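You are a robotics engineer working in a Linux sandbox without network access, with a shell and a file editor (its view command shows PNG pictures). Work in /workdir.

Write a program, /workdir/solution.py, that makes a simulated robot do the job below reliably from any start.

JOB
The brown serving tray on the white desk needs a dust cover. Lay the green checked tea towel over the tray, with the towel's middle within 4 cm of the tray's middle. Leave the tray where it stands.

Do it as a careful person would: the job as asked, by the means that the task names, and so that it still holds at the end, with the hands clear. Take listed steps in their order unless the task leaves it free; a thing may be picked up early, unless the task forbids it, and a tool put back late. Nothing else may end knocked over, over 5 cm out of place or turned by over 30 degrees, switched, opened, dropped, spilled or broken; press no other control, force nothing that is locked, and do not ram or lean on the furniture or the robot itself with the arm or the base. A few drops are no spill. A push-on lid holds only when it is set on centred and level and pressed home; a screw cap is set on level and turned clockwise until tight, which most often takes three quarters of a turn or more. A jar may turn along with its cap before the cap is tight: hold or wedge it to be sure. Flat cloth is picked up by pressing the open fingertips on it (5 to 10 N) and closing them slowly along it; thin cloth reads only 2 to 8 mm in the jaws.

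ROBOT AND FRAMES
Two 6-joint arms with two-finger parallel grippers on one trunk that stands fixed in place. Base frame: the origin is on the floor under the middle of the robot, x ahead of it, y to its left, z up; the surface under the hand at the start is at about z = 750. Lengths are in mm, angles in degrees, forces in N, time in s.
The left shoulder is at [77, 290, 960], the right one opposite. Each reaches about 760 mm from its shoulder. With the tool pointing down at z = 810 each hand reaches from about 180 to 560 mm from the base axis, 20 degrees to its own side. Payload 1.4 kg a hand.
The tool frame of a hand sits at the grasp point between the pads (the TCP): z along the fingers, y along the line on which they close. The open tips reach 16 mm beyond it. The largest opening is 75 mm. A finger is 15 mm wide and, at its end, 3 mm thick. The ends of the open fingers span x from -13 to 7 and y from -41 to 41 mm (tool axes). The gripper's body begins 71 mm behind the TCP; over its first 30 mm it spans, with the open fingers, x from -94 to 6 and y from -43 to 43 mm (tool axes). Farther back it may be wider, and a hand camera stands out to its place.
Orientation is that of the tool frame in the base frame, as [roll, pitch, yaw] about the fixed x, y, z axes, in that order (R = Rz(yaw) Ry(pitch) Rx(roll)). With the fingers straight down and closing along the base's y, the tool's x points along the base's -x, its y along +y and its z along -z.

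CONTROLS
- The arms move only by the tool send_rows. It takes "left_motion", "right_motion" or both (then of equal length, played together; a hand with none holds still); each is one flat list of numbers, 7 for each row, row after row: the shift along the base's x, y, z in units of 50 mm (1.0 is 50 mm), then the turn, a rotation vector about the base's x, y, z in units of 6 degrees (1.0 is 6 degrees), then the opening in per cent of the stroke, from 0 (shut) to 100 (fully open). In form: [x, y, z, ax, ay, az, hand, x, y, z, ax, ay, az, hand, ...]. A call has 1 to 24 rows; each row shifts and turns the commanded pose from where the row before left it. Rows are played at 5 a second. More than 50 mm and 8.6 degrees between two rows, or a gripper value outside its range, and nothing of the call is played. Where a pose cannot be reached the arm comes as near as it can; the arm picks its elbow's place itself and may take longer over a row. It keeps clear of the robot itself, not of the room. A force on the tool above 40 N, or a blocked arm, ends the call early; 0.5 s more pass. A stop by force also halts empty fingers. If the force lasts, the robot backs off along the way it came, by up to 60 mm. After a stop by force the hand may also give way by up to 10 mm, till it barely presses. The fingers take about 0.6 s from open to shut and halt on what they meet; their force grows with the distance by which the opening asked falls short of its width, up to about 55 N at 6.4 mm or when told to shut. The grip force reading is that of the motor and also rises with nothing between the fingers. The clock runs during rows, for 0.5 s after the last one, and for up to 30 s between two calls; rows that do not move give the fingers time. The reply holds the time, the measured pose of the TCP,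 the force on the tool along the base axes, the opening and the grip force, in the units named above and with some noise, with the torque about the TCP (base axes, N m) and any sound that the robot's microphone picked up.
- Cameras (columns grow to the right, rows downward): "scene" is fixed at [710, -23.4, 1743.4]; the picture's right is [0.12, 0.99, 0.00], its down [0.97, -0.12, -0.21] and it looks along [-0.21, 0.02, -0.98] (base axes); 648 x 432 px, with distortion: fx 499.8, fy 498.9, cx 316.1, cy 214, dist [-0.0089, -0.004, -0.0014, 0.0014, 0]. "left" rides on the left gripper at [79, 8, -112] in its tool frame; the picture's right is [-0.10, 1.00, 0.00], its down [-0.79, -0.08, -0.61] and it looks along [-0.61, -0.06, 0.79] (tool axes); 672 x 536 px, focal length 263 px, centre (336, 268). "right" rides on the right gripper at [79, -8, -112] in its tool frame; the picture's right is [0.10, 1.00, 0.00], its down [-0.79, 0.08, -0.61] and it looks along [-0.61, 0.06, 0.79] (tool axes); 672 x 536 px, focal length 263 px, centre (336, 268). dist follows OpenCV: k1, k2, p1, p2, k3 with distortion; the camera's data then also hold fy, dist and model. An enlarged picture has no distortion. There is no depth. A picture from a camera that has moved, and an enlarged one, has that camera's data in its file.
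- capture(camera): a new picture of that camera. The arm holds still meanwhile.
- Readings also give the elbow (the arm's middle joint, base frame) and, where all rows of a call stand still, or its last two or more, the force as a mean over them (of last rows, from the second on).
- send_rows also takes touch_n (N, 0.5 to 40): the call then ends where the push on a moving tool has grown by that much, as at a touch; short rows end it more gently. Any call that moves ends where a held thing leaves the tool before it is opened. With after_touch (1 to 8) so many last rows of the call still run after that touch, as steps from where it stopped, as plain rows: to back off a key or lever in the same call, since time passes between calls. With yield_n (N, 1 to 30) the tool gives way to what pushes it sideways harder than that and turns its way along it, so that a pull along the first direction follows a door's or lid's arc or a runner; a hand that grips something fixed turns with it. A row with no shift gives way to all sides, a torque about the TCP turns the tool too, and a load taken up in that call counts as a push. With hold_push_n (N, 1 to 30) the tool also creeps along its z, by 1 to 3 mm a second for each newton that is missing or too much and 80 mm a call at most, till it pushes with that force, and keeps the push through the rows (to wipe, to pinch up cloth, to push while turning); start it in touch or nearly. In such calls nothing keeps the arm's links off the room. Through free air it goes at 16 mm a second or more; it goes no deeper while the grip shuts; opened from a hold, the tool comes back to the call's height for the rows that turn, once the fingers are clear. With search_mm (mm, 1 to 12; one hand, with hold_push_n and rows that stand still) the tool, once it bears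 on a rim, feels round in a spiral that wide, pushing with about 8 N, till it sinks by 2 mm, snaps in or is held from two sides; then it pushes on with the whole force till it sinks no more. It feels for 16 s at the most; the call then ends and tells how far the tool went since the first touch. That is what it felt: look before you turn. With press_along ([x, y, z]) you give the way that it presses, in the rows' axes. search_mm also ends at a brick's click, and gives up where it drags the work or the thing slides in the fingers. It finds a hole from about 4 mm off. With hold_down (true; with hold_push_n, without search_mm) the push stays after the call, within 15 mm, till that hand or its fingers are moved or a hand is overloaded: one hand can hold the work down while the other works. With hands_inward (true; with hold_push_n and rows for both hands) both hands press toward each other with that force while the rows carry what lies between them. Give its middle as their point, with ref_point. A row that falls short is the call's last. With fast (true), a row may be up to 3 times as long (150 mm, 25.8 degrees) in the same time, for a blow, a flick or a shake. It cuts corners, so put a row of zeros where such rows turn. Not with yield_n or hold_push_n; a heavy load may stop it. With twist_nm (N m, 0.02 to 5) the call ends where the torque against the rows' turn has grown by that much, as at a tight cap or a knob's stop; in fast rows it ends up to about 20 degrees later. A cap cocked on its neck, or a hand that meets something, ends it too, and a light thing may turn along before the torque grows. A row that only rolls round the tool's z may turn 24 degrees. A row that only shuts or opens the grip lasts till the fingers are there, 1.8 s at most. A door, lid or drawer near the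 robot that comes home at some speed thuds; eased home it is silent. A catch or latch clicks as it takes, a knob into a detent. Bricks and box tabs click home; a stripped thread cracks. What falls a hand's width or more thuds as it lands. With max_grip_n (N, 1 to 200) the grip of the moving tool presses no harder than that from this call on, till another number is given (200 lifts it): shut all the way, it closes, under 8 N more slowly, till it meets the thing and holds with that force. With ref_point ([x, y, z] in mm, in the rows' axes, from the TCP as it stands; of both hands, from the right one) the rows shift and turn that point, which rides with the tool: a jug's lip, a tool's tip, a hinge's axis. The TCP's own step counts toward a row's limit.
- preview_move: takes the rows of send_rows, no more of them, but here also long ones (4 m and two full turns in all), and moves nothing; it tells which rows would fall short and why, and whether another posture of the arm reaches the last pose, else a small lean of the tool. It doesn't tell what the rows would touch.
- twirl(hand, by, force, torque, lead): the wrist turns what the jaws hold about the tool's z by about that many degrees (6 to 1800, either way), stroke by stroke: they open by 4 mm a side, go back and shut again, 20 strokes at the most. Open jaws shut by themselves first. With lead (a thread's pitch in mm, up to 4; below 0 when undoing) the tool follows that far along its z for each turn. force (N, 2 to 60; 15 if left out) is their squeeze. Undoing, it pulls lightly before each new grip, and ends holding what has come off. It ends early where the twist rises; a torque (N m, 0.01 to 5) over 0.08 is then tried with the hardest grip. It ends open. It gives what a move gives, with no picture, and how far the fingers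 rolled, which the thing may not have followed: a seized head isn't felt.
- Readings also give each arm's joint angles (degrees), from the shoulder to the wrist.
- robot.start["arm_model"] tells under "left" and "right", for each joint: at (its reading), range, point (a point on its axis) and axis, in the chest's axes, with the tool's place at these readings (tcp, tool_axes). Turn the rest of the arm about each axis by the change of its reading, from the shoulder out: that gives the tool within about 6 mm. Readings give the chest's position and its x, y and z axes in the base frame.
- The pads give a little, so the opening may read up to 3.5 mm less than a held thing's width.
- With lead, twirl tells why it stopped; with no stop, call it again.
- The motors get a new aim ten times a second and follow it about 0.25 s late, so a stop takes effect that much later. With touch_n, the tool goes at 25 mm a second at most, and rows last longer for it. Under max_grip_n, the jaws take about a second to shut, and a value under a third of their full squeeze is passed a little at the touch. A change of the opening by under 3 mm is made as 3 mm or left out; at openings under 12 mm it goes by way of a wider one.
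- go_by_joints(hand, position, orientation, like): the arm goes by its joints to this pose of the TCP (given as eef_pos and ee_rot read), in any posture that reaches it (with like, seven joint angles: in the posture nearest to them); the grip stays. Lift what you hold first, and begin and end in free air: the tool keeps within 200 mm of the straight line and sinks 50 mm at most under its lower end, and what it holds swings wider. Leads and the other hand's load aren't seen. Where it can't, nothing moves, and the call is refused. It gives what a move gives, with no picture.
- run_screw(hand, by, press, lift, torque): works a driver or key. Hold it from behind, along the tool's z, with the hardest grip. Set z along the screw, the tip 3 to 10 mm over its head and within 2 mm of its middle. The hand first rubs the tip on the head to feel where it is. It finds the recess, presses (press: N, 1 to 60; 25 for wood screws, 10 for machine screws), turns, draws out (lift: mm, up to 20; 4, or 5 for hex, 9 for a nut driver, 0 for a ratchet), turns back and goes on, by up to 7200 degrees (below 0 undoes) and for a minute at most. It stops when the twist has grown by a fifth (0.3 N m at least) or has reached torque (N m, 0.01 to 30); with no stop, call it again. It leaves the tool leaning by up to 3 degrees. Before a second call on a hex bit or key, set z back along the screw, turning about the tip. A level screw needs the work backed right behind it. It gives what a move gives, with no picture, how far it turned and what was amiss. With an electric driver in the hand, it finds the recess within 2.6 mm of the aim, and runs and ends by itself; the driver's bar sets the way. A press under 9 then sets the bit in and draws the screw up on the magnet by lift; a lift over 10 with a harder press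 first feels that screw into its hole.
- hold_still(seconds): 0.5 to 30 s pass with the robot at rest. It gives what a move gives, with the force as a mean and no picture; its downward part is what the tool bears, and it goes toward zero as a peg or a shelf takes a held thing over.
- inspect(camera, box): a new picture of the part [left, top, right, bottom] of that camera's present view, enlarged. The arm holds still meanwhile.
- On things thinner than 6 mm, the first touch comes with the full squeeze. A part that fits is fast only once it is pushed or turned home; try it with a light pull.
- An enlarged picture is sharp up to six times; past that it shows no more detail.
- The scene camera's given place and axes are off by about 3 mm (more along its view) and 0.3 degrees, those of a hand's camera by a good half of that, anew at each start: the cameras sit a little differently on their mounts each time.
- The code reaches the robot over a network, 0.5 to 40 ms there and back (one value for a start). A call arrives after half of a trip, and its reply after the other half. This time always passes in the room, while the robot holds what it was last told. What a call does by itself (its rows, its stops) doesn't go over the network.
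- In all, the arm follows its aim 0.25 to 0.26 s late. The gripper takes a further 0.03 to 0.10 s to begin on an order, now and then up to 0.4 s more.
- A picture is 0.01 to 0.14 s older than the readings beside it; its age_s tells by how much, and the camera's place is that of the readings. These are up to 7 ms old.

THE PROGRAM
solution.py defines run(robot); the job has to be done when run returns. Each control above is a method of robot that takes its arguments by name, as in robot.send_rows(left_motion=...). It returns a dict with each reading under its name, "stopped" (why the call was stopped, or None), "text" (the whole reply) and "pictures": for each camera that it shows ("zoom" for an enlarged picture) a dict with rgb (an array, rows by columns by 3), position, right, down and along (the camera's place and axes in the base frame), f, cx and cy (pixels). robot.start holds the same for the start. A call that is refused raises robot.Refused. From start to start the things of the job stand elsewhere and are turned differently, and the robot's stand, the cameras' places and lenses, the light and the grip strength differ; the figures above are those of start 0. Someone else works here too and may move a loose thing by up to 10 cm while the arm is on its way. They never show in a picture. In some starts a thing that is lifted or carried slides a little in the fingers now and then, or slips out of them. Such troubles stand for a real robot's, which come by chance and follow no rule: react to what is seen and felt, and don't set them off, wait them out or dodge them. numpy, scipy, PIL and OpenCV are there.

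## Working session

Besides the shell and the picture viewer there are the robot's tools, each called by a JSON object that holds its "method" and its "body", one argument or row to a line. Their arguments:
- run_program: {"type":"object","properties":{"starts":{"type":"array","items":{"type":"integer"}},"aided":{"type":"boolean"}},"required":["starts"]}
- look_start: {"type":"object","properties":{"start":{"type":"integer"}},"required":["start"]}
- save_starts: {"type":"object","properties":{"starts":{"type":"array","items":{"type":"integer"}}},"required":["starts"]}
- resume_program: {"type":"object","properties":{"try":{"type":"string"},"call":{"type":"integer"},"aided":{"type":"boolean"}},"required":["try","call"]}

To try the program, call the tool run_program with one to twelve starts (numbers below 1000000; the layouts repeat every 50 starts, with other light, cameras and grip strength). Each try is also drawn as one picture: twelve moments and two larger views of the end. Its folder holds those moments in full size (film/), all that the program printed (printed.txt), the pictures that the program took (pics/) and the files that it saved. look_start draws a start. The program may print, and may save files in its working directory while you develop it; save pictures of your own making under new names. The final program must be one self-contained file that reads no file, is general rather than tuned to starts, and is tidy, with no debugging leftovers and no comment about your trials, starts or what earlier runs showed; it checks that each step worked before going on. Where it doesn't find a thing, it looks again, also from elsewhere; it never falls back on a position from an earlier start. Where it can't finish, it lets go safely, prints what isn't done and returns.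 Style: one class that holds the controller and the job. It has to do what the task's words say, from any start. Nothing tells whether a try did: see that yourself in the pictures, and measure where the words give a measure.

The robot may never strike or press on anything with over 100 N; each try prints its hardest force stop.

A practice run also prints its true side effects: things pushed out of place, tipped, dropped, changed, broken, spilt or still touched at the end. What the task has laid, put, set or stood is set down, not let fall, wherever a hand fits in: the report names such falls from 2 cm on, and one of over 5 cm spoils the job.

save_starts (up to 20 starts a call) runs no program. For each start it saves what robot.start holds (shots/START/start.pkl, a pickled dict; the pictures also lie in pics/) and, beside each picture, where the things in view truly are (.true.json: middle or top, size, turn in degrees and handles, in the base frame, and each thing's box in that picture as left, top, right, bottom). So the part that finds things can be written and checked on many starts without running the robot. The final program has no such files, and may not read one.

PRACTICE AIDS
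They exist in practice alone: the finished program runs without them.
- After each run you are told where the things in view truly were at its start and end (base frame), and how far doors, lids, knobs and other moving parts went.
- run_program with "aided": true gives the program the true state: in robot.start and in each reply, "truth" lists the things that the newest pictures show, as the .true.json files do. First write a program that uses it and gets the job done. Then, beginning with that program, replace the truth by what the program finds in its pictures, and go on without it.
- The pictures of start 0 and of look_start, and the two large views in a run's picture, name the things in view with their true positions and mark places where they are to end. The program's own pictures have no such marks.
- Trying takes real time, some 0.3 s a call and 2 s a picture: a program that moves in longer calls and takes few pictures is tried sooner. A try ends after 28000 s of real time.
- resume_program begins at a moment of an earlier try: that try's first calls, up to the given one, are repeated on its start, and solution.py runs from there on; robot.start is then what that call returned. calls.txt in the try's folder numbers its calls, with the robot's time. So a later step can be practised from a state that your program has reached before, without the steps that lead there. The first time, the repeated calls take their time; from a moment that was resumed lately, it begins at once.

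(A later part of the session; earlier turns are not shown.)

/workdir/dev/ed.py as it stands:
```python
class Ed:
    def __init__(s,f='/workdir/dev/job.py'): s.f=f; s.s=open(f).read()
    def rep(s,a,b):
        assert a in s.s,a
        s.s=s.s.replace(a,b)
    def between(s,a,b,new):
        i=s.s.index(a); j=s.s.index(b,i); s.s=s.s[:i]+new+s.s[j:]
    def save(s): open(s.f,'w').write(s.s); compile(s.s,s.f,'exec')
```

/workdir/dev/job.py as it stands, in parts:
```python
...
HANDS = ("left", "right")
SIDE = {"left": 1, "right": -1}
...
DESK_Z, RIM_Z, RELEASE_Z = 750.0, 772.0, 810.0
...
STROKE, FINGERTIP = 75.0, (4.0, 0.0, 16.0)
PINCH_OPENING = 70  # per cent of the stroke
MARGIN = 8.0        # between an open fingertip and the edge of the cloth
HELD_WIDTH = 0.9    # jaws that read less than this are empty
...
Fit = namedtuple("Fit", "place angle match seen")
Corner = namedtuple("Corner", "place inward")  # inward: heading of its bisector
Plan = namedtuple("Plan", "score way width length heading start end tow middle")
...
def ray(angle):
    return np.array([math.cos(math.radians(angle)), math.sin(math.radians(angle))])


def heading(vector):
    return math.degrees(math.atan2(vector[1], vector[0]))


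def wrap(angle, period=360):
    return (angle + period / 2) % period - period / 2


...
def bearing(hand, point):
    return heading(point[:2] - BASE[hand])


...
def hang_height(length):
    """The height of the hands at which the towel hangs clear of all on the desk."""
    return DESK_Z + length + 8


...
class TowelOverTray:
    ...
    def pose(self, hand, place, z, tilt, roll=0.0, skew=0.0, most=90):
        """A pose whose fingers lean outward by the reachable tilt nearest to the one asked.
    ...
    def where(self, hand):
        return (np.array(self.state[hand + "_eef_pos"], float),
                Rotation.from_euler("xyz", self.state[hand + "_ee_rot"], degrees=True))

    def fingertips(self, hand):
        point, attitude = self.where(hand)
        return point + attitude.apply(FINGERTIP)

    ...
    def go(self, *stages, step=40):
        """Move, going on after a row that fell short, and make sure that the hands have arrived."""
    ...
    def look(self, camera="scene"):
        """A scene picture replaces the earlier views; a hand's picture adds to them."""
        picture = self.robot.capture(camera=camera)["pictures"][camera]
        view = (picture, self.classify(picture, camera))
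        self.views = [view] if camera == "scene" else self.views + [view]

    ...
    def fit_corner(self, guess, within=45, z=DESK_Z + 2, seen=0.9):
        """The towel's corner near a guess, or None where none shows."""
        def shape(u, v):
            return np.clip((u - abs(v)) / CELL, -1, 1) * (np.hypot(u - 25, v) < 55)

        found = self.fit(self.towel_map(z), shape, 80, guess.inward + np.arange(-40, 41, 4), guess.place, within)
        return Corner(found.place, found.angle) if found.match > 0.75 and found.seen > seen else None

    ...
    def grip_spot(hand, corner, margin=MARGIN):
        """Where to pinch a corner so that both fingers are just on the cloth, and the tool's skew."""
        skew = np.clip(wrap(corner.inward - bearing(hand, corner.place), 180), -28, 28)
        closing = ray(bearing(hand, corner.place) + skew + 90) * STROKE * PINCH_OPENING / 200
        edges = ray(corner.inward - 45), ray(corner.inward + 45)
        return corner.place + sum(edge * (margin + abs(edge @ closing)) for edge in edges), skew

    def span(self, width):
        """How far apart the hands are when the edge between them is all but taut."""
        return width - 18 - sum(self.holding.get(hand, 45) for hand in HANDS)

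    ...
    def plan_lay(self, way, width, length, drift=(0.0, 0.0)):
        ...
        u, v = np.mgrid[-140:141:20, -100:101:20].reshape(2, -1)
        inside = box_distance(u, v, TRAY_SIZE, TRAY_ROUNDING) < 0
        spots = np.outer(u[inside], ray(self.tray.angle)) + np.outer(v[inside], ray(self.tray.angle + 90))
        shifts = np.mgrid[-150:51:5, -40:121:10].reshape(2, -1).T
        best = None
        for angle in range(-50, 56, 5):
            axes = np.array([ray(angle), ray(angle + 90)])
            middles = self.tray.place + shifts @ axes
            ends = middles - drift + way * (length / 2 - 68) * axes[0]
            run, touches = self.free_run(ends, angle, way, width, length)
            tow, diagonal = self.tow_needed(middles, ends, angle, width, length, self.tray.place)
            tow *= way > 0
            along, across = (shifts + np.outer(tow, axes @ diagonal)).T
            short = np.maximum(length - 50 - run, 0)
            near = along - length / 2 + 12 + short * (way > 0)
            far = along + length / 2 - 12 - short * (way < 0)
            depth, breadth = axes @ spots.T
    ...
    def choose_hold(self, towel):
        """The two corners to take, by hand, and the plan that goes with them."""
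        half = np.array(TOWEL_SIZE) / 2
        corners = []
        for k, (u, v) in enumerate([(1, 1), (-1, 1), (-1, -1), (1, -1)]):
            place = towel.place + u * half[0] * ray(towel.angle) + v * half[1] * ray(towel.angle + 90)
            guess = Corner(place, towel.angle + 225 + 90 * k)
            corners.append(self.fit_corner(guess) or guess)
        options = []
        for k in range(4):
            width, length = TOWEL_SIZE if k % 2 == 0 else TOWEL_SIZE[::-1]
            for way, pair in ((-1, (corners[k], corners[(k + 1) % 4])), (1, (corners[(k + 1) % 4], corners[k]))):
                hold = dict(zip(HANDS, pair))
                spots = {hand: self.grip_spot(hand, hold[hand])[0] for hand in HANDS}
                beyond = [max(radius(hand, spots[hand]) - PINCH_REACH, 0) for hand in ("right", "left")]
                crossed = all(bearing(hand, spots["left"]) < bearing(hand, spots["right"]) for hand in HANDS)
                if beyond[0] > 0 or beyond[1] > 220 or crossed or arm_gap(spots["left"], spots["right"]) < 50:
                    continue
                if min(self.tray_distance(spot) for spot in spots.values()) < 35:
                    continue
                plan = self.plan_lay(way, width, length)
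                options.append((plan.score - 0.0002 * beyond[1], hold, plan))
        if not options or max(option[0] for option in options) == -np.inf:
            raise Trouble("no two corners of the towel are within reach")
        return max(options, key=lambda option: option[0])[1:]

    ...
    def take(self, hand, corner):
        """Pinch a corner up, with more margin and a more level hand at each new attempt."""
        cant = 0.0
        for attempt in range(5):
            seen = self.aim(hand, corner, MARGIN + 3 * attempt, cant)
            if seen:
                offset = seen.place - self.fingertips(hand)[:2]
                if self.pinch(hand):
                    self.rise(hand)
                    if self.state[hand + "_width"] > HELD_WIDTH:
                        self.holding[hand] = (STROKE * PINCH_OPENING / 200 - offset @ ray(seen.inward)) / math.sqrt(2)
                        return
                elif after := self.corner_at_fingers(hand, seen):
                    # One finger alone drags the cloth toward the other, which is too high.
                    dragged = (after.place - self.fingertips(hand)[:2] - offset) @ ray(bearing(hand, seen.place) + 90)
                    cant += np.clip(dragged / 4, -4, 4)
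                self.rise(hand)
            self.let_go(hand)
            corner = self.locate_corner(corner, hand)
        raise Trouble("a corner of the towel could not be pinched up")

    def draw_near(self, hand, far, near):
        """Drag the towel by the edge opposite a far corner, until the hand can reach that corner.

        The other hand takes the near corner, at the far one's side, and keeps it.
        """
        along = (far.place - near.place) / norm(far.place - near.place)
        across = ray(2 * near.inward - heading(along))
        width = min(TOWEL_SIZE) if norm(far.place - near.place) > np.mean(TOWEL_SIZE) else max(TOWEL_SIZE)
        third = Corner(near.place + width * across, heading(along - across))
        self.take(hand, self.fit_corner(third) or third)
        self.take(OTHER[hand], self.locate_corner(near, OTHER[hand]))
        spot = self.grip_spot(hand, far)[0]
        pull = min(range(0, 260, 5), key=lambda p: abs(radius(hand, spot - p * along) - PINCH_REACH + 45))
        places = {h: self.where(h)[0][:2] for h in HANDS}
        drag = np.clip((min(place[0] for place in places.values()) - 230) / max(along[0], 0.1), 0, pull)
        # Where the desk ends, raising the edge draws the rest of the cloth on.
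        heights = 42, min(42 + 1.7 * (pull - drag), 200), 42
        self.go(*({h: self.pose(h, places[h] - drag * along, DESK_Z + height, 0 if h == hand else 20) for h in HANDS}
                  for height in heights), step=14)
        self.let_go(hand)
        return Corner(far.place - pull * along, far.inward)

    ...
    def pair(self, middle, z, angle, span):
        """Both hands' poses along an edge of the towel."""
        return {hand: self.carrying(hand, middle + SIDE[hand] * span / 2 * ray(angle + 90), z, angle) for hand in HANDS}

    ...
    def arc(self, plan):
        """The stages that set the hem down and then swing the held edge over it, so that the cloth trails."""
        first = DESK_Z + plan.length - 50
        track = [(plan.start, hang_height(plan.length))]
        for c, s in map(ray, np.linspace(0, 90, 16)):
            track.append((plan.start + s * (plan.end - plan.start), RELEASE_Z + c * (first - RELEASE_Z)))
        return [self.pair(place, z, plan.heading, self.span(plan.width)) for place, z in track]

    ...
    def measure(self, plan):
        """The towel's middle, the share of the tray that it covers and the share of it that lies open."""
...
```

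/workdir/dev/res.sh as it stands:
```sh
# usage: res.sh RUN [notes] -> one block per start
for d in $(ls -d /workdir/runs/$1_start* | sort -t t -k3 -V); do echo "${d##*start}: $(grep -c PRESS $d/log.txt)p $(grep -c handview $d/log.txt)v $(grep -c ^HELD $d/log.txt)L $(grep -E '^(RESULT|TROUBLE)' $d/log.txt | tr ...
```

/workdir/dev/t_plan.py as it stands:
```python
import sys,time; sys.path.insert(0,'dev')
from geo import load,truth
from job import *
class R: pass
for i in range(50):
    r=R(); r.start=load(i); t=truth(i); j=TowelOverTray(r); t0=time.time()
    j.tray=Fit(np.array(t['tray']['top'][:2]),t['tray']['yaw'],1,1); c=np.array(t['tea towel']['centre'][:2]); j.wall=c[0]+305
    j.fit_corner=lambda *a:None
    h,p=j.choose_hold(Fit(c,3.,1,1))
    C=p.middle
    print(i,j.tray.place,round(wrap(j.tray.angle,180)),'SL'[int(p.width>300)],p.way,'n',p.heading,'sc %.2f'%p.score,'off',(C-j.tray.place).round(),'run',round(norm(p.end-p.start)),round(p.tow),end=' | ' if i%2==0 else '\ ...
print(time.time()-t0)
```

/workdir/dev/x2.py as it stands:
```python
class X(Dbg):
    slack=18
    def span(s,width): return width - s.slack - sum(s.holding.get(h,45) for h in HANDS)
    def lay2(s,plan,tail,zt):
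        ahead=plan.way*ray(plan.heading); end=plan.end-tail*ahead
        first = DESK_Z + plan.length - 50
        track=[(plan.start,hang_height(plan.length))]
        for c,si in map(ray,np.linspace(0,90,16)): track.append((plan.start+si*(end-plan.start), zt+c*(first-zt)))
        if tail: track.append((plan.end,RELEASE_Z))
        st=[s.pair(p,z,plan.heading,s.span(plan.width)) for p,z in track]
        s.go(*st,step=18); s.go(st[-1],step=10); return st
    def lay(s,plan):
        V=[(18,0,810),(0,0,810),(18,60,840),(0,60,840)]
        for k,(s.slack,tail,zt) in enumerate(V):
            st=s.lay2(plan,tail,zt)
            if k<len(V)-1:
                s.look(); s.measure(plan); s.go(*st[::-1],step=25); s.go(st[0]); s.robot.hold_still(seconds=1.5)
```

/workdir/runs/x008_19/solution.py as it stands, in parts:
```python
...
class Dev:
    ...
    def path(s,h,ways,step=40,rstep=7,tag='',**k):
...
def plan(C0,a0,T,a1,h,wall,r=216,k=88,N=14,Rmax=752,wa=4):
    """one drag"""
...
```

```bash
cd /workdir && cp dev/job.py dev/job_v3b.py && python3 - <<'E'
import sys; sys.path.insert(0,'dev')
from ed import Ed
e=Ed()
e.rep('''Corner = namedtuple("Corner", "place inward")  # inward: heading of its bisector''','''# inward: the heading of a corner's bisector; turn: the angle from there to the edge that is to be held
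Corner = namedtuple("Corner", "place inward turn", defaults=[0])''')
e.rep("MARGIN = 8.0 ","MARGIN = 12.0")
e.rep("return Corner(found.place, found.angle) if found.match","return Corner(found.place, found.angle, guess.turn) if found.match")
e.rep("skew = np.clip(wrap(corner.inward - bearing(hand, corner.place), 180), -28, 28)","skew = np.clip(wrap(corner.inward + corner.turn + 90 - bearing(hand, corner.place), 180), -50, 50)")
e.rep("sum(self.holding.get(hand, 45) for hand in HANDS)","sum(self.holding.get(hand, 55) for hand in HANDS)")
e.rep("hold = dict(zip(HANDS, pair))","hold = {hand: corner._replace(turn=45 * way * SIDE[hand]) for hand, corner in zip(HANDS, pair)}")
e.rep("""                offset = seen.place - self.fingertips(hand)[:2]
""","""                offset = seen.place - self.fingertips(hand)[:2]
                closing, edge = self.where(hand)[1].as_matrix()[:2, 1], ray(seen.inward + seen.turn)
""")
e.rep("self.holding[hand] = (STROKE * PINCH_OPENING / 200 - offset @ ray(seen.inward)) / math.sqrt(2)","self.holding[hand] = STROKE * PINCH_OPENING / 200 * abs(closing @ edge) - offset @ edge - 8")
e.rep("- offset) @ ray(bearing(hand, seen.place) + 90)","- offset) @ closing")
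e.rep("third = Corner(near.place + width * across, heading(along - across))","third = Corner(near.place + width * across, heading(along - across), near.turn)")
e.rep("return Corner(far.place - pull * along, far.inward)","return far._replace(place=far.place - pull * along)")
e.rep("return DESK_Z + length + 8","return DESK_Z + length + 30")
e.rep("way * (length / 2 - 68) * axes[0]","way * (length / 2 - 40) * axes[0]")
e.rep("first = DESK_Z + plan.length - 50","first = DESK_Z + plan.length - 25")
e.save()
x=Ed('/workdir/dev/x2.py')
x.rep("s.holding.get(h,45)","s.holding.get(h,55)"); x.rep("plan.length - 50","plan.length - 25")
x.rep("V=[(18,0,810),(0,0,810),(18,60,840),(0,60,840)]","V=[(18,0,810),(-5,60,840),(18,60,840)]")
x.save()
E
cat dev/job.py dev/dbg.py dev/x2.py > solution.py; python3 dev/t_plan.py | awk '{print}' | tr '|' '\n' | grep -E " S |[1-9][0-9]* *$" | head -30
```

```text
6 [ 663. -342.] -48 L 1 n 15 sc 0.86 off [-64.  45.] run 335 60 
 7 [ 766. -185.] -81 L 1 n -5 sc 0.47 off [-121.  111.] run 335 120
 19 [ 693. -185.] -17 L 1 n 0 sc 0.84 off [-50.  70.] run 335 86
 23 [ 714. -136.] 61 L 1 n -5 sc 0.87 off [-62.  96.] run 335 110
24 [ 617. -470.] 88 L 1 n 15 sc 0.85 off [-101.   87.] run 265 120 
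32 [ 527. -449.] 11 L 1 n 10 sc 0.84 off [-43.  43.] run 260 61 
48 [ 707. -243.] -72 L 1 n 0 sc 0.85 off [-80.  90.] run 335 110 
0.6490604877471924
```

{"method": "run_program", "body": {
  "starts": [103,104,110,119,121,106,139,111,101,146],
  "aided": true
}}

```text
start 103: the program ran to its end; ended at 142 s after 71 calls; force stops 0; side effects: none; picture: runs/025_start103/film.png
truly, at the start (base frame, mm): tea towel middle [550.0, 171.0, 751.0], its own corners [[337.0, 307.0, 752.0], [350.0, 12.0, 751.0], [766.0, 35.0, 754.0], [748.0, 332.0, 752.0]], 99% lying open; tray top [653.0, -265.0, 754.0], turned 21.0 degrees; serving tray middle [653.0, -265.0, 761.0], turned 21.0 degrees
truly, at the end (base frame, mm): tea towel middle [675.0, -260.0, 760.0], its own corners [[613.0, -386.0, 751.0], [831.0, -361.0, 751.0], [729.0, -31.0, 754.0], [458.0, -156.0, 752.0]], 81% lying open; tray top [653.0, -265.0, 754.0], turned 21.0 degrees
The towel's middle is 29 mm from the tray's and 94% of the tray is covered.

start 104: the program ran to its end; ended at 138 s after 63 calls; force stops 0; side effects: none; picture: runs/025_start104/film.png
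truly, at the start (base frame, mm): tea towel middle [500.0, 221.0, 751.0], its own corners [[287.0, 357.0, 752.0], [300.0, 62.0, 751.0], [716.0, 85.0, 754.0], [698.0, 382.0, 752.0]], 99% lying open; tray top [404.0, -186.0, 754.0], turned -106.0 degrees; serving tray middle [404.0, -186.0, 761.0], turned -106.0 degrees; sponge middle [400.0, -432.0, 766.0]
truly, at the end (base frame, mm): tea towel middle [402.0, -166.0, 762.0], its own corners [[278.0, -333.0, 751.0], [504.0, -345.0, 751.0], [553.0, -13.0, 754.0], [290.0, 54.0, 752.0]], 83% lying open; tray top [404.0, -186.0, 754.0], turned -106.0 degrees; sponge middle [400.0, -432.0, 766.0]; serving tray middle [404.0, -186.0, 761.0], turned -106.0 degrees
The towel's middle is 27 mm from the tray's and 100% of the tray is covered.

start 110: the program ran to its end; ended at 167 s after 92 calls; force stops 0; side effects: none; picture: runs/025_start110/film.png
truly, at the start (base frame, mm): tea towel middle [500.0, 171.0, 751.0], its own corners [[287.0, 307.0, 752.0], [300.0, 12.0, 751.0], [716.0, 35.0, 754.0], [698.0, 332.0, 752.0]], 99% lying open; tray top [497.0, -380.0, 754.0], turned -167.0 degrees; serving tray middle [497.0, -380.0, 761.0], turned -167.0 degrees; sponge middle [400.0, -587.0, 766.0]
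truly, at the end (base frame, mm): tea towel middle [534.0, -372.0, 764.0], its own corners [[416.0, -535.0, 751.0], [659.0, -528.0, 751.0], [611.0, -211.0, 754.0], [375.0, -210.0, 751.0]], 66% lying open; tray top [497.0, -380.0, 754.0], turned -167.0 degrees; sponge middle [400.0, -587.0, 766.0]; serving tray middle [497.0, -380.0, 761.0], turned -167.0 degrees
The towel's middle is 27 mm from the tray's and 85% of the tray is covered.

start 119: the program ran to its end; ended at 160 s after 80 calls; force stops 0; side effects: none; picture: runs/025_start119/film.png
truly, at the start (base frame, mm): tea towel middle [550.0, 171.0, 751.0], its own corners [[337.0, 307.0, 752.0], [350.0, 12.0, 751.0], [766.0, 35.0, 754.0], [748.0, 332.0, 752.0]], 99% lying open; tray top [693.0, -185.0, 754.0], turned -17.0 degrees; serving tray middle [693.0, -185.0, 761.0], turned -17.0 degrees; sponge middle [526.0, -550.0, 766.0]
truly, at the end (base frame, mm): tea towel middle [722.0, -194.0, 762.0], its own corners [[607.0, -274.0, 751.0], [824.0, -349.0, 751.0], [856.0, -14.0, 754.0], [576.0, -3.0, 752.0]], 77% lying open; tray top [693.0, -185.0, 754.0], turned -17.0 degrees; sponge middle [526.0, -550.0, 766.0]
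The towel's middle is 33 mm from the tray's and 92% of the tray is covered.

start 121: the program ran to its end; ended at 108 s after 60 calls; force stops 0; side effects: towel is still touched; picture: runs/025_start121/film.png
truly, at the start (base frame, mm): tea towel middle [500.0, 221.0, 751.0], its own corners [[287.0, 357.0, 752.0], [300.0, 62.0, 751.0], [716.0, 85.0, 754.0], [698.0, 382.0, 752.0]], 99% lying open; tray top [556.0, -239.0, 754.0], turned -58.0 degrees; serving tray middle [556.0, -239.0, 761.0], turned -58.0 degrees
truly, at the end (base frame, mm): tea towel middle [444.0, 216.0, 755.0], its own corners [[272.0, 324.0, 789.0], [235.0, 101.0, 751.0], [633.0, 50.0, 754.0], [659.0, 346.0, 752.0]], 90% lying open; tray top [556.0, -239.0, 754.0], turned -58.0 degrees; sponge middle [524.0, -500.0, 766.0]; serving tray middle [556.0, -239.0, 761.0], turned -58.0 degrees

start 106: the program ran to its end; ended at 181 s after 93 calls; force stops 0; side effects: none; picture: runs/025_start106/film.png
truly, at the start (base frame, mm): tea towel middle [550.0, 171.0, 751.0], its own corners [[337.0, 307.0, 752.0], [350.0, 12.0, 751.0], [766.0, 35.0, 754.0], [748.0, 332.0, 752.0]], 99% lying open; tray top [663.0, -342.0, 754.0], turned -48.0 degrees; serving tray middle [663.0, -342.0, 761.0], turned -48.0 degrees
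truly, at the end (base frame, mm): tea towel middle [666.0, -354.0, 764.0], its own corners [[669.0, -505.0, 752.0], [709.0, -479.0, 771.0], [746.0, -159.0, 758.0], [484.0, -221.0, 751.0]], 63% lying open; tray top [663.0, -342.0, 754.0], turned -48.0 degrees; sponge middle [450.0, -632.0, 766.0]
The towel's middle is 14 mm from the tray's and 90% of the tray is covered.

start 139: the program ran to its end; ended at 97 s after 56 calls; force stops 0; side effects: towel is still touched; picture: runs/025_start139/film.png
truly, at the start (base frame, mm): tea towel middle [500.0, 271.0, 751.0], its own corners [[287.0, 407.0, 752.0], [300.0, 112.0, 751.0], [716.0, 135.0, 754.0], [698.0, 432.0, 752.0]], 99% lying open; tray top [498.0, -202.0, 754.0], turned -3.0 degrees; serving tray middle [498.0, -202.0, 761.0], turned -3.0 degrees
truly, at the end (base frame, mm): tea towel middle [451.0, 271.0, 756.0], its own corners [[280.0, 367.0, 778.0], [230.0, 158.0, 751.0], [639.0, 104.0, 754.0], [667.0, 400.0, 752.0]], 91% lying open; tray top [498.0, -202.0, 754.0], turned -3.0 degrees; sponge middle [540.0, -450.0, 766.0]; serving tray middle [498.0, -202.0, 761.0], turned -3.0 degrees

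start 111: the program ran to its end; ended at 159 s after 72 calls; force stops 0; side effects: none; picture: runs/025_start111/film.png
truly, at the start (base frame, mm): tea towel middle [550.0, 221.0, 751.0], its own corners [[337.0, 357.0, 752.0], [350.0, 62.0, 751.0], [766.0, 85.0, 754.0], [748.0, 382.0, 752.0]], 99% lying open; tray top [415.0, -185.0, 754.0], turned 164.0 degrees; serving tray middle [415.0, -185.0, 761.0], turned 164.0 degrees; sponge middle [383.0, -500.0, 766.0]
truly, at the end (base frame, mm): tea towel middle [426.0, -183.0, 762.0], its own corners [[463.0, -320.0, 753.0], [590.0, -252.0, 751.0], [428.0, 24.0, 751.0], [247.0, -140.0, 689.0]], 74% lying open; tray top [415.0, -185.0, 754.0], turned 164.0 degrees; sponge middle [383.0, -500.0, 766.0]; serving tray middle [415.0, -185.0, 761.0], turned 164.0 degrees
The towel's middle is 15 mm from the tray's and 100% of the tray is covered.

start 101: the program ran to its end; ended at 143 s after 61 calls; force stops 0; side effects: none; picture: runs/025_start101/film.png
truly, at the start (base frame, mm): tea towel middle [550.0, 221.0, 751.0], its own corners [[337.0, 357.0, 752.0], [350.0, 62.0, 751.0], [766.0, 85.0, 754.0], [748.0, 382.0, 752.0]], 99% lying open; tray top [434.0, -147.0, 754.0], turned -41.0 degrees; serving tray middle [434.0, -147.0, 761.0], turned -41.0 degrees; sponge middle [346.0, -500.0, 766.0]
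truly, at the end (base frame, mm): tea towel middle [445.0, -154.0, 762.0], its own corners [[460.0, -376.0, 754.0], [629.0, -227.0, 751.0], [442.0, 36.0, 751.0], [250.0, -88.0, 706.0]], 76% lying open; tray top [434.0, -147.0, 754.0], turned -41.0 degrees; sponge middle [346.0, -500.0, 766.0]; serving tray middle [434.0, -147.0, 761.0], turned -41.0 degrees
The towel's middle is 9 mm from the tray's and 100% of the tray is covered.

start 146: the program ran to its end; ended at 108 s after 68 calls; force stops 0; side effects: towel is still touched; picture: runs/025_start146/film.png
truly, at the start (base frame, mm): tea towel middle [500.0, 271.0, 751.0], its own corners [[287.0, 407.0, 752.0], [300.0, 112.0, 751.0], [716.0, 135.0, 754.0], [698.0, 432.0, 752.0]], 99% lying open; tray top [570.0, -227.0, 754.0], turned 173.0 degrees; serving tray middle [570.0, -227.0, 761.0], turned 173.0 degrees; sponge middle [400.0, -481.0, 766.0]
truly, at the end (base frame, mm): tea towel middle [444.0, 268.0, 755.0], its own corners [[278.0, 384.0, 803.0], [226.0, 143.0, 751.0], [632.0, 100.0, 754.0], [663.0, 396.0, 752.0]], 94% lying open; tray top [570.0, -227.0, 754.0], turned 173.0 degrees; sponge middle [400.0, -481.0, 766.0]
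```

```bash
cd /workdir && H=1 bash dev/res.sh 025 0 | sed 's/HELD seen//; s/ L1.*//' | cut -c1-110; python3 dev/fin.py 025 5; for n in 101 103 104 106 110 111 119 121 139 146; do grep -E "^SHUT" runs/025_start$n/log.txt | sed -E 's/SHUT t=[0-9.]+ //; s/F=.*w=/w=/; s/gf=[0-9.]+//; s/J7.*//; s/ +/ /g' | tr '\n' ' '; echo; done
```

```text
101: 3p 3v 3L seen [-3.  8.] cov 1.00 spr 0.78 true [11. -7.] |13| open 0.76 al/ac 5,-12
 [-4. 39.] cov 0.98 spr 0.80 true [24. 15.] |28| open 0.65 al/ac 28,-1
 [-10.  21.] cov 1.00 spr 0.82 true [7. 1.] |7| open 0.72 al/ac 6,-3
 [-8. 19.] cov 1.00 spr 0.83 true [ 7. -3.] |8| open 0.73 al/ac 4,-6
103: 3p 5v 3L seen [19. 22.] cov 0.94 spr 0.80 true [22.  5.] |23| open 0.81 al/ac 22,-23
 [12. 33.] cov 0.89 spr 0.73 true [27.  8.] |28| open 0.69 al/ac 28,-22
 [ 2. 23.] cov 0.91 spr 0.74 true [15.  5.] |16| open 0.71 al/ac 16,-20
 [ 4. 26.] cov 0.90 spr 0.74 true [17.  6.] |18| open 0.71 al/ac 18,-20
104: 3p 3v 3L seen [-2. 27.] cov 1.00 spr 0.83 true [-2. 20.] |20| open 0.83 al/ac -4,-0
 [17. 28.] cov 0.98 spr 0.80 true [15. 21.] |26| open 0.72 al/ac 13,2
 [ 3. 31.] cov 1.00 spr 0.86 true [-1. 22.] |22| open 0.79 al/ac -3,2
 [ 1. 31.] cov 1.00 spr 0.86 true [-3. 21.] |21| open 0.79 al/ac -5,1
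106: 4p 7v 3L seen [-9. 12.] cov 0.90 spr 0.64 true [  3. -12.] |12| open 0.63 al/ac 44,-62
 [-38.  50.] cov 0.84 spr 0.71 true [-26.  28.] |38| open 0.66 al/ac 30,-15
 [-56.  47.] cov 0.78 spr 0.71 true [-38.  33.] |50| open 0.67 al/ac 21,-6
 [-55.  39.] cov 0.79 spr 0.71 true [-37.  23.] |44| open 0.68 al/ac 18,-16
110: 4p 9v 3L seen [27.  1.] cov 0.85 spr 0.73 true [37.  8.] |38| open 0.66 al/ac 38,1
 [41.  5.] cov 0.82 spr 0.70 true [51.  7.] |51| open 0.55 al/ac 51,-2
 [34. 12.] cov 0.85 spr 0.75 true [39. 11.] |41| open 0.62 al/ac 40,4
 [29.  3.] cov 0.87 spr 0.77 true [36.  6.] |36| open 0.64 al/ac 36,-0
111: 3p 5v 3L seen [-4. 14.] cov 1.00 spr 0.80 true [11.  2.] |11| open 0.74 al/ac 10,-5
 [22. 20.] cov 0.95 spr 0.77 true [26. 14.] |30| open 0.67 al/ac 29,-3
 [ 2. 15.] cov 0.97 spr 0.80 true [ 8. -1.] |8| open 0.72 al/ac 6,-5
 [ 5. 16.] cov 0.97 spr 0.79 true [10.  1.] |10| open 0.7 al/ac 9,-5
119: 3p 4v 3L seen [32.  9.] cov 0.92 spr 0.76 true [29. -9.] |30| open 0.77 al/ac 79,-79
 [-33.  64.] cov 0.76 spr 0.74 true [-18.  66.] |68| open 0.68 al/ac 32,-4
 [-45.  68.] cov 0.74 spr 0.79 true [-38.  66.] |76| open 0.74 al/ac 12,-4
 [-44.  67.] cov 0.75 spr 0.79 true [-37.  64.] |74| open 0.75 al/ac 13,-6
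121: 1p 7v 0L TROUBLE a corner of the towel could not be pinched up;
139: 1p 6v 0L TROUBLE a corner of the towel could not be pinched up;
146: 1p 9v 0L TROUBLE a corner of the towel could not be pinched up;
l [360. 321. 764.] w=2.2 tilt=25  r [365. 103. 770.] w=2.2 tilt=24  l [562. 72. 765.] w=2.2 tilt=26  
l [355. 270. 769.] w=2.2 tilt=23  r [368. 45. 765.] w=2.2 tilt=24  l [524. 12. 770.] w=2.2 tilt=23  
l [303. 322. 771.] w=2.8 tilt=13  r [320. 94. 772.] w=2.2 tilt=23  l [598. 51. 774.] w=2.0 tilt=40  
l [357. 264. 766.] w=2.4 tilt=24  r [372. 48. 763.] w=2.1 tilt=24  l [504. 6. 767.] w=0.0 tilt=24  l [521. 22. 767.] w=5.9 tilt=25  
l [305. 266. 768.] w=2.7 tilt=13  r [317. 65. 772.] w=2.2 tilt=24  l [530. 3. 769.] w=0.0 tilt=29  l [560. 6. 769.] w=1.9 tilt=33  
l [360. 323. 770.] w=2.3 tilt=24  r [370. 113. 770.] w=6.9 tilt=24  l [568. 71. 770.] w=6.3 tilt=25  
l [360. 268. 764.] w=2.5 tilt=24  r [375. 47. 763.] w=2.2 tilt=23  l [512. 7. 765.] w=2.2 tilt=24  
l [305. 316. 765.] w=2.7 tilt=13  
l [303. 366. 767.] w=2.7 tilt=16  
l [296. 379. 769.] w=2.2 tilt=15  
```

View /workdir/pics/m.png

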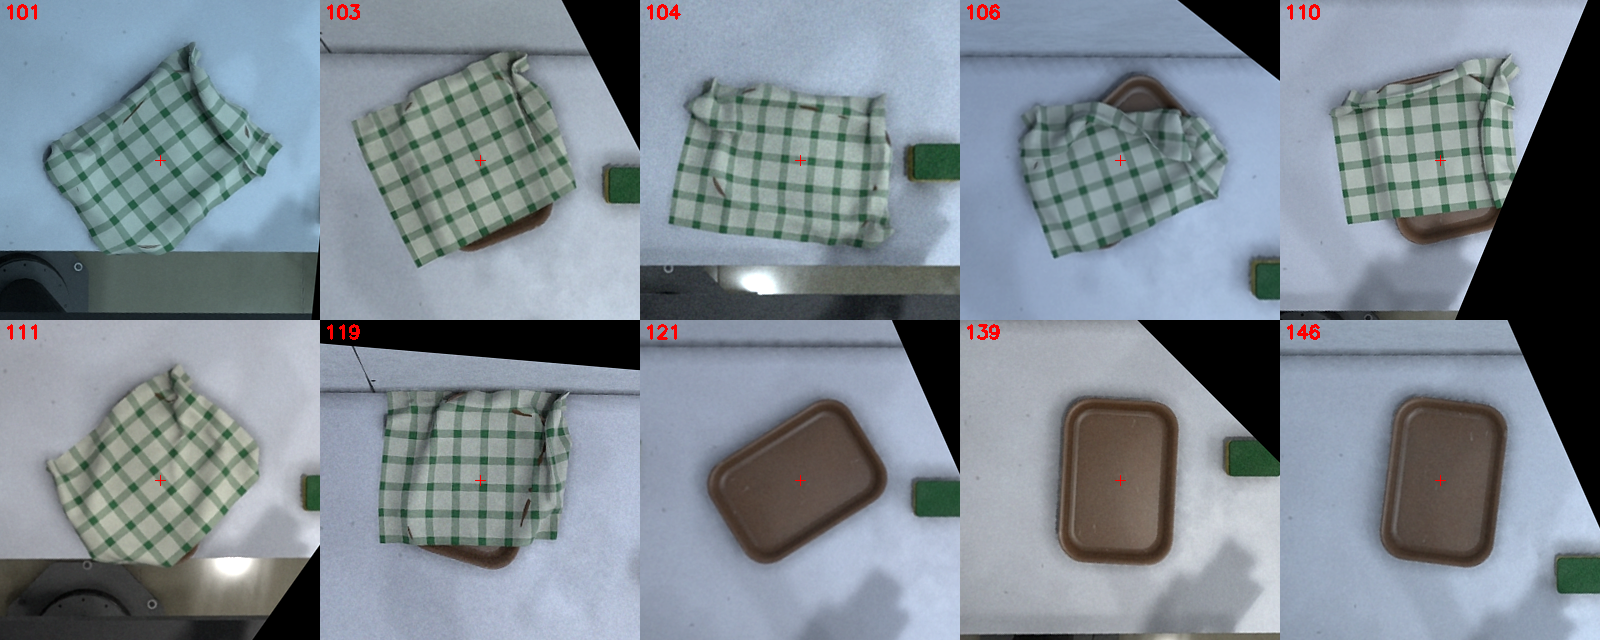

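```bash
cd /workdir && cp dev/job.py dev/job_edgepinch.py && cp dev/job_v3b.py dev/job.py
cat > dev/x2.py <<'E'
class X(Dbg):
    slack=18; tilt=15; rmax=80
    def span(s,width): return width - s.slack - sum(s.holding.get(h,45) for h in HANDS)
    def carrying(s, hand, place, z, angle):
        roll = np.clip(angle + s.twists[hand] - bearing(hand, place), -s.rmax, s.rmax)
        return s.pose(hand, place, z, np.interp(z, [RELEASE_Z+60, 1050], [s.tilt, 40]), roll, most=np.interp(z, [RELEASE_Z, 900], [78, 95]))
    def lay2(s,plan,tail,zt):
        ahead=plan.way*ray(plan.heading); end=plan.end-tail*ahead
        first = DESK_Z + plan.length - 50
        track=[(plan.start,hang_height(plan.length))]
        for c,si in map(ray,np.linspace(0,90,16)): track.append((plan.start+si*(end-plan.start), zt+c*(first-zt)))
        if tail: track.append((plan.end,RELEASE_Z))
        st=[s.pair(p,z,plan.heading,s.span(plan.width)) for p,z in track]
        s.go(*st,step=18); s.go(st[-1],step=10); return st
    def lay(s,plan):
        V=[(18,15,80),(45,15,80),(18,70,30),(45,70,80),(18,70,80)]
        for k,(s.slack,s.tilt,s.rmax) in enumerate(V):
            if k: s.go(s.pair(plan.start,hang_height(plan.length),plan.heading,s.span(plan.width))); s.robot.hold_still(seconds=1.5)
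            st=s.lay2(plan,60,840)
            if k<len(V)-1:
                s.look(); s.measure(plan); s.go(*st[::-1],step=25)
E
cat dev/job.py dev/dbg.py dev/x2.py > solution.py; grep -n '"right", "left"' dev/job.py
```

```text
491:                beyond = [max(radius(hand, spots[hand]) - PINCH_REACH, 0) for hand in ("right", "left")]
```

{"method": "run_program", "body": {
  "starts": [103,104,110,121,101,146,133,140],
  "aided": true
}}

```text
start 103: the program ran to its end; ended at 223 s after 100 calls; force stops 0; side effects: none; picture: runs/026_start103/film.png
truly, at the start (base frame, mm): tea towel middle [550.0, 171.0, 751.0], its own corners [[337.0, 307.0, 752.0], [350.0, 12.0, 751.0], [766.0, 35.0, 754.0], [748.0, 332.0, 752.0]], 99% lying open; tray top [653.0, -265.0, 754.0], turned 21.0 degrees; serving tray middle [653.0, -265.0, 761.0], turned 21.0 degrees
truly, at the end (base frame, mm): tea towel middle [643.0, -270.0, 762.0], its own corners [[556.0, -395.0, 753.0], [788.0, -419.0, 751.0], [725.0, -59.0, 753.0], [471.0, -114.0, 754.0]], 72% lying open; tray top [653.0, -265.0, 754.0], turned 21.0 degrees
The towel's middle is 16 mm from the tray's and 90% of the tray is covered.

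start 104: the program ran to its end; ended at 187 s after 102 calls; force stops 0; side effects: none; picture: runs/026_start104/film.png
truly, at the start (base frame, mm): tea towel middle [500.0, 221.0, 751.0], its own corners [[287.0, 357.0, 752.0], [300.0, 62.0, 751.0], [716.0, 85.0, 754.0], [698.0, 382.0, 752.0]], 99% lying open; tray top [404.0, -186.0, 754.0], turned -106.0 degrees; serving tray middle [404.0, -186.0, 761.0], turned -106.0 degrees; sponge middle [400.0, -432.0, 766.0]
truly, at the end (base frame, mm): tea towel middle [387.0, -190.0, 762.0], its own corners [[266.0, -315.0, 753.0], [466.0, -395.0, 760.0], [543.0, -18.0, 751.0], [280.0, 26.0, 753.0]], 74% lying open; tray top [404.0, -186.0, 754.0], turned -106.0 degrees; sponge middle [400.0, -432.0, 766.0]; serving tray middle [404.0, -186.0, 761.0], turned -106.0 degrees
The towel's middle is 21 mm from the tray's and 96% of the tray is covered.

start 110: the program ran to its end; ended at 187 s after 98 calls; force stops 0; side effects: none; picture: runs/026_start110/film.png
truly, at the start (base frame, mm): tea towel middle [500.0, 171.0, 751.0], its own corners [[287.0, 307.0, 752.0], [300.0, 12.0, 751.0], [716.0, 35.0, 754.0], [698.0, 332.0, 752.0]], 99% lying open; tray top [497.0, -380.0, 754.0], turned -167.0 degrees; serving tray middle [497.0, -380.0, 761.0], turned -167.0 degrees; sponge middle [400.0, -587.0, 766.0]
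truly, at the end (base frame, mm): tea towel middle [490.0, -389.0, 762.0], its own corners [[369.0, -480.0, 753.0], [585.0, -581.0, 751.0], [660.0, -234.0, 753.0], [369.0, -179.0, 754.0]], 79% lying open; tray top [497.0, -380.0, 754.0], turned -167.0 degrees; sponge middle [400.0, -587.0, 766.0]; serving tray middle [497.0, -380.0, 761.0], turned -167.0 degrees
The towel's middle is 16 mm from the tray's and 94% of the tray is covered.

start 121: the program ran to its end; ended at 170 s after 86 calls; force stops 0; side effects: none; picture: runs/026_start121/film.png
truly, at the start (base frame, mm): tea towel middle [500.0, 221.0, 751.0], its own corners [[287.0, 357.0, 752.0], [300.0, 62.0, 751.0], [716.0, 85.0, 754.0], [698.0, 382.0, 752.0]], 99% lying open; tray top [556.0, -239.0, 754.0], turned -58.0 degrees; serving tray middle [556.0, -239.0, 761.0], turned -58.0 degrees
truly, at the end (base frame, mm): tea towel middle [544.0, -238.0, 763.0], its own corners [[451.0, -464.0, 752.0], [655.0, -404.0, 784.0], [649.0, -40.0, 751.0], [385.0, -56.0, 753.0]], 80% lying open; tray top [556.0, -239.0, 754.0], turned -58.0 degrees; sponge middle [524.0, -500.0, 766.0]; serving tray middle [556.0, -239.0, 761.0], turned -58.0 degrees
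The towel's middle is 11 mm from the tray's and 99% of the tray is covered.

start 101: the program ran to its end; ended at 202 s after 113 calls; force stops 0; side effects: none; picture: runs/026_start101/film.png
truly, at the start (base frame, mm): tea towel middle [550.0, 221.0, 751.0], its own corners [[337.0, 357.0, 752.0], [350.0, 62.0, 751.0], [766.0, 85.0, 754.0], [748.0, 382.0, 752.0]], 99% lying open; tray top [434.0, -147.0, 754.0], turned -41.0 degrees; serving tray middle [434.0, -147.0, 761.0], turned -41.0 degrees; sponge middle [346.0, -500.0, 766.0]
truly, at the end (base frame, mm): tea towel middle [440.0, -164.0, 763.0], its own corners [[490.0, -322.0, 753.0], [671.0, -203.0, 751.0], [432.0, 30.0, 751.0], [255.0, -115.0, 692.0]], 72% lying open; tray top [432.0, -149.0, 754.0], turned -43.0 degrees; sponge middle [346.0, -500.0, 766.0]; serving tray middle [432.0, -149.0, 761.0], turned -43.0 degrees
The towel's middle is 13 mm from the tray's and 100% of the tray is covered.

start 146: the program ran to its end; ended at 189 s after 94 calls; force stops 0; side effects: none; picture: runs/026_start146/film.png
truly, at the start (base frame, mm): tea towel middle [500.0, 271.0, 751.0], its own corners [[287.0, 407.0, 752.0], [300.0, 112.0, 751.0], [716.0, 135.0, 754.0], [698.0, 432.0, 752.0]], 99% lying open; tray top [570.0, -227.0, 754.0], turned 173.0 degrees; serving tray middle [570.0, -227.0, 761.0], turned 173.0 degrees; sponge middle [400.0, -481.0, 766.0]
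truly, at the end (base frame, mm): tea towel middle [567.0, -258.0, 760.0], its own corners [[576.0, -499.0, 751.0], [778.0, -315.0, 753.0], [594.0, -27.0, 754.0], [343.0, -162.0, 754.0]], 83% lying open; tray top [570.0, -227.0, 754.0], turned 173.0 degrees; sponge middle [400.0, -481.0, 766.0]
The towel's middle is 27 mm from the tray's and 93% of the tray is covered.

start 133: the program ran to its end; ended at 181 s after 89 calls; force stops 0; side effects: none; picture: runs/026_start133/film.png
truly, at the start (base frame, mm): tea towel middle [550.0, 171.0, 751.0], its own corners [[337.0, 307.0, 752.0], [350.0, 12.0, 751.0], [766.0, 35.0, 754.0], [748.0, 332.0, 752.0]], 99% lying open; tray top [503.0, -244.0, 754.0], turned -95.0 degrees; serving tray middle [503.0, -244.0, 761.0], turned -95.0 degrees; sponge middle [396.0, -550.0, 766.0]
truly, at the end (base frame, mm): tea towel middle [483.0, -257.0, 761.0], its own corners [[366.0, -474.0, 751.0], [589.0, -445.0, 754.0], [609.0, -56.0, 751.0], [340.0, -59.0, 755.0]], 83% lying open; tray top [503.0, -244.0, 754.0], turned -95.0 degrees; sponge middle [396.0, -550.0, 766.0]; serving tray middle [503.0, -244.0, 761.0], turned -95.0 degrees
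The towel's middle is 25 mm from the tray's and 99% of the tray is covered.

start 140: the program ran to its end; ended at 178 s after 88 calls; force stops 0; side effects: none; picture: runs/026_start140/film.png
truly, at the start (base frame, mm): tea towel middle [500.0, 271.0, 751.0], its own corners [[287.0, 407.0, 752.0], [300.0, 112.0, 751.0], [716.0, 135.0, 754.0], [698.0, 432.0, 752.0]], 99% lying open; tray top [596.0, -178.0, 754.0], turned -32.0 degrees; serving tray middle [596.0, -178.0, 761.0], turned -32.0 degrees; sponge middle [400.0, -409.0, 766.0]
truly, at the end (base frame, mm): tea towel middle [603.0, -204.0, 761.0], its own corners [[647.0, -410.0, 751.0], [807.0, -261.0, 784.0], [587.0, 20.0, 751.0], [364.0, -149.0, 751.0]], 82% lying open; tray top [596.0, -178.0, 754.0], turned -32.0 degrees; sponge middle [400.0, -409.0, 766.0]
The towel's middle is 27 mm from the tray's and 100% of the tray is covered.
```

```bash
cd /workdir && for d in runs/026_start*; do echo "${d##*start} $(grep -c PRESS $d/log.txt)p open: $(grep -E '^(HELD|RESULT)' $d/log.txt | sed -E 's/.*open ([0-9.]+).*/\1/' | tr '\n' ' ') cov: $(grep -E '^(HELD|RESULT)' $d/log.txt | sed -E 's/.*cov ([0-9.]+).*/\1/' | tr '\n' ' ') $(grep -E '^(HELD)' $d/log.txt | sed -E 's/.*al.ac ([-0-9,]+).*/\1/' | tr '\n' ' ')"; done; python3 dev/fin.py 026 4
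```

```text
101 3p open: 0.7 0.66 0.67 0.62 0.69 0.72  cov: 0.94 0.96 0.99 0.85 0.97 1.00  -21,-7 -23,-6 -0,-21 -11,-16 -4,-17 
103 4p open: 0.72 0.67 0.7 0.65 0.71 0.72  cov: 0.92 0.87 0.92 0.83 0.90 0.90  -13,-13 -19,-11 -3,-11 -18,-14 -11,-11 
104 3p open: 0.76 0.74 0.7 0.68 0.72 0.74  cov: 0.97 0.93 0.96 0.92 0.96 0.96  -23,3 -31,3 -5,-5 -15,-3 -15,-5 
110 3p open: 0.8 0.77 0.73 0.78 0.79 0.79  cov: 0.83 0.77 0.81 0.82 0.83 0.94  -22,-10 -24,-11 7,-23 -12,-18 -8,-16 
121 3p open: 0.79 0.74 0.73 0.75 0.78 0.8  cov: 0.96 0.90 0.96 0.96 0.98 0.99  -25,-3 -33,-1 -7,-10 -16,-7 -12,-9 
133 3p open: 0.81 0.75 0.76 0.75 0.81 0.83  cov: 0.92 0.81 0.96 0.91 0.97 0.99  -39,-3 -44,-1 -13,-10 -27,-9 -19,-12 
140 3p open: 0.75 0.74 0.68 0.74 0.74 0.82  cov: 0.96 0.98 0.98 0.96 0.97 1.00  -22,-17 -19,-22 -4,-27 -11,-29 -16,-23 
146 3p open: 0.76 0.7 0.76 0.76 0.82 0.83  cov: 0.89 0.87 0.90 0.87 0.91 0.93  -25,-16 -33,-17 -4,-30 -23,-25 -17,-26 
```

View /workdir/pics/m.png

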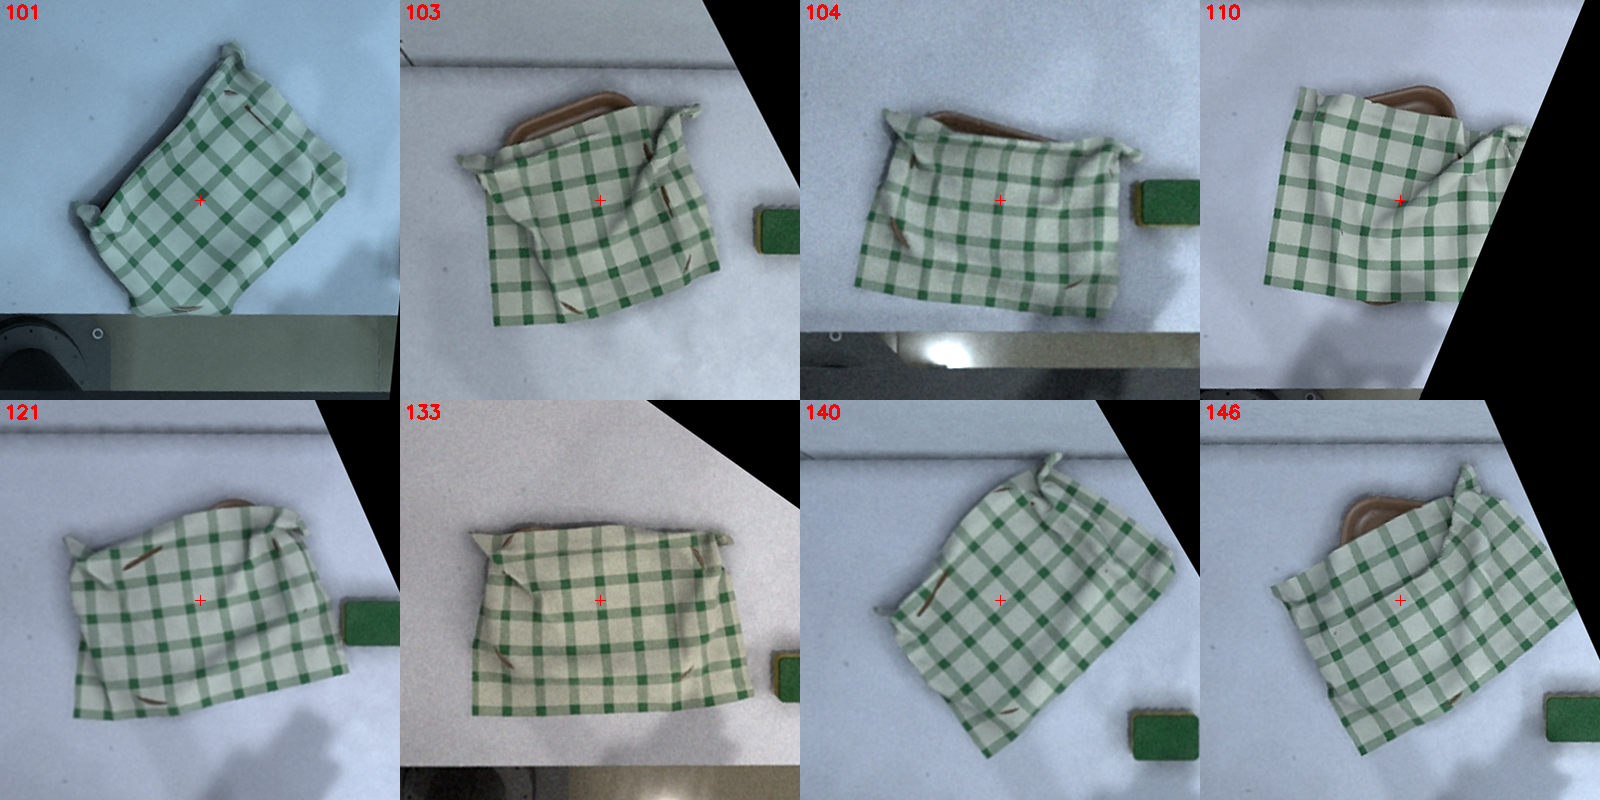

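```bash
cd /workdir
for d in runs/023_start* runs/026_start*; do echo "${d##*start} $(grep -A8 ' draw_near' $d/log.txt | grep -E 'draw_near.* r ' | tail -1 | cut -c19-42) $(sed -n '/make_room/,$p' $d/log.txt | grep ^corner | head -1) $(grep -c 'meet the robot' $d/log.txt) $(grep -E '^SHUT' $d/log.txt | sed -E 's/.* w=([0-9.]+).*/\1/' | tr '\n' ' ')"; done; grep -B1 -A3 "meet the robot" runs/023_start146/log.txt | cut -c1-200 | head -12
```

```text
101 r [247. 108. 804.] err=[ corner [590.  117.5] 514 guess [588.  74.] 498 off 25 0 2.5 1.6 2.2 
103 r [240.  47. 802.] err=[ corner [557.5  32.5] 514 guess [570.  28.] 498 off 4 0 2.2 2.2 0.0 1.8 
104 r [233. 101. 803.] err=[ corner [610.  80.] 518 guess [590.  77.] 498 off 0 0 2.1 2.2 2.0 
106 r [246.  42. 802.] err=[ corner [537.5  30. ] 514 guess [565.  23.] 498 off 2 0 2.1 2.4 1.8 
110   0 2.2 
111  corner [345.   77.5] 408 guess [355.  65.] 408 off 9 0 2.3 2.0 
119 r [241.  34. 802.] err=[ corner [535.   32.5] 514 guess [568.  25.] 498 off 1 0 2.2 1.7 2.2 
121 r [231. 113. 804.] err=[ corner [620.  102.5] 522 guess [595.  84.] 498 off 9 0 2.2 2.2 1.9 
123 r [265. 122. 808.] err=[ corner [612.5 142.5] 519 guess [608. 129.] 499 off 4 0 2.1 1.5 1.8 
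135 r [239.  55. 803.] err=[ corner [542.5  32.5] 522 guess [563.  19.] 498 off 4 0 2.2 2.2 1.9 
139  corner [282.5 130. ] 409 guess [298. 112.] 409 off 1 1 2.1 2.2 
146 r [249. 152. 806.] err=[ corner [645.  132.5] 526 guess [605. 119.] 498 off 9 2 1.9 5.9 0.0 1.9 
101 r [246. 102. 805.] err=[ corner [592.5 117.5] 518 guess [588.  74.] 498 off 15 0 2.5 1.6 1.9 
103 r [236.  45. 803.] err=[ corner [555.  25.] 514 guess [570.  28.] 498 off 3 0 2.2 2.5 0.4 2.2 
104 r [235. 100. 803.] err=[ corner [610.  90.] 518 guess [590.  77.] 498 off 3 0 2.1 2.2 2.1 
110 r [235.  66. 802.] err=[ corner [560.  35.] 514 guess [568.  25.] 498 off 7 0 2.2 2.2 1.9 
121 r [232. 130. 804.] err=[ corner [622.5 117.5] 522 guess [595.  84.] 498 off 6 0 2.2 2.2 1.9 
133 r [230.  42. 803.] err=[ corner [535.   32.5] 514 guess [565.  27.] 498 off 6 0 2.0 3.0 2.3 
140 r [234. 152. 805.] err=[ corner [632.5 145. ] 526 guess [605. 120.] 498 off 7 0 2.4 2.1 2.4 
146 r [238. 156. 806.] err=[ corner [620.  112.5] 518 guess [605. 119.] 498 off 9 2 2.2 2.2 2.2 
 touch t=11.4 l [294. 382. 786.] err=[3. 0. 6.] F=[-0. -1.  2.] w=52.9 gf=0.1 tilt=15 J7=-27
  NOTE left hand out of reach, approached as far as the arm can: row 4 (row 4: the arm would meet the robot's body; short by 6.0 mm and 0.0 degrees) [-19.3, 12.7, 0.0, 144.5, 10.0, 83.6, -27.1] [-37.2
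 touch t=12.8 l [290. 382. 771.] err=[2. 1. 9.] F=[-0. -1.  1.] w=52.9 gf=0.1 tilt=14 J7=-27
   towel [500, 271, 751] [[286, 408, 752], [300, 112, 751], [716, 135, 754], [698, 432, 752]] open 0.99
  handview left [277.5 415. ] -42 guess [285.  417.5] -50 miss [-0.9 -0.8] z 756
  NOTE left hand out of reach, approached as far as the arm can: row 1 (row 1: the arm would meet the robot's body; short by 0.0 mm and 0.0 degrees) [-19.5, 12.8, 0.0, 144.7, 9.5, 83.4, -27.1] [-37.2,
PRESS t=14.1 l [289. 382. 770.]  F=[0. 0. 2.] w=51.8 gf=0.1 tilt=15 J7=-27
SHUT t=15.8 l [290. 382. 769.]  F=[2. 1. 0.] w=1.9 gf=51.1 tilt=15 J7=-27
 rise t=17.1 l [283. 380. 818.] err=[-7. -2. -6.] F=[-1. -1. -2.] w=1.9 gf=51.2 tilt=14 J7=-27
```

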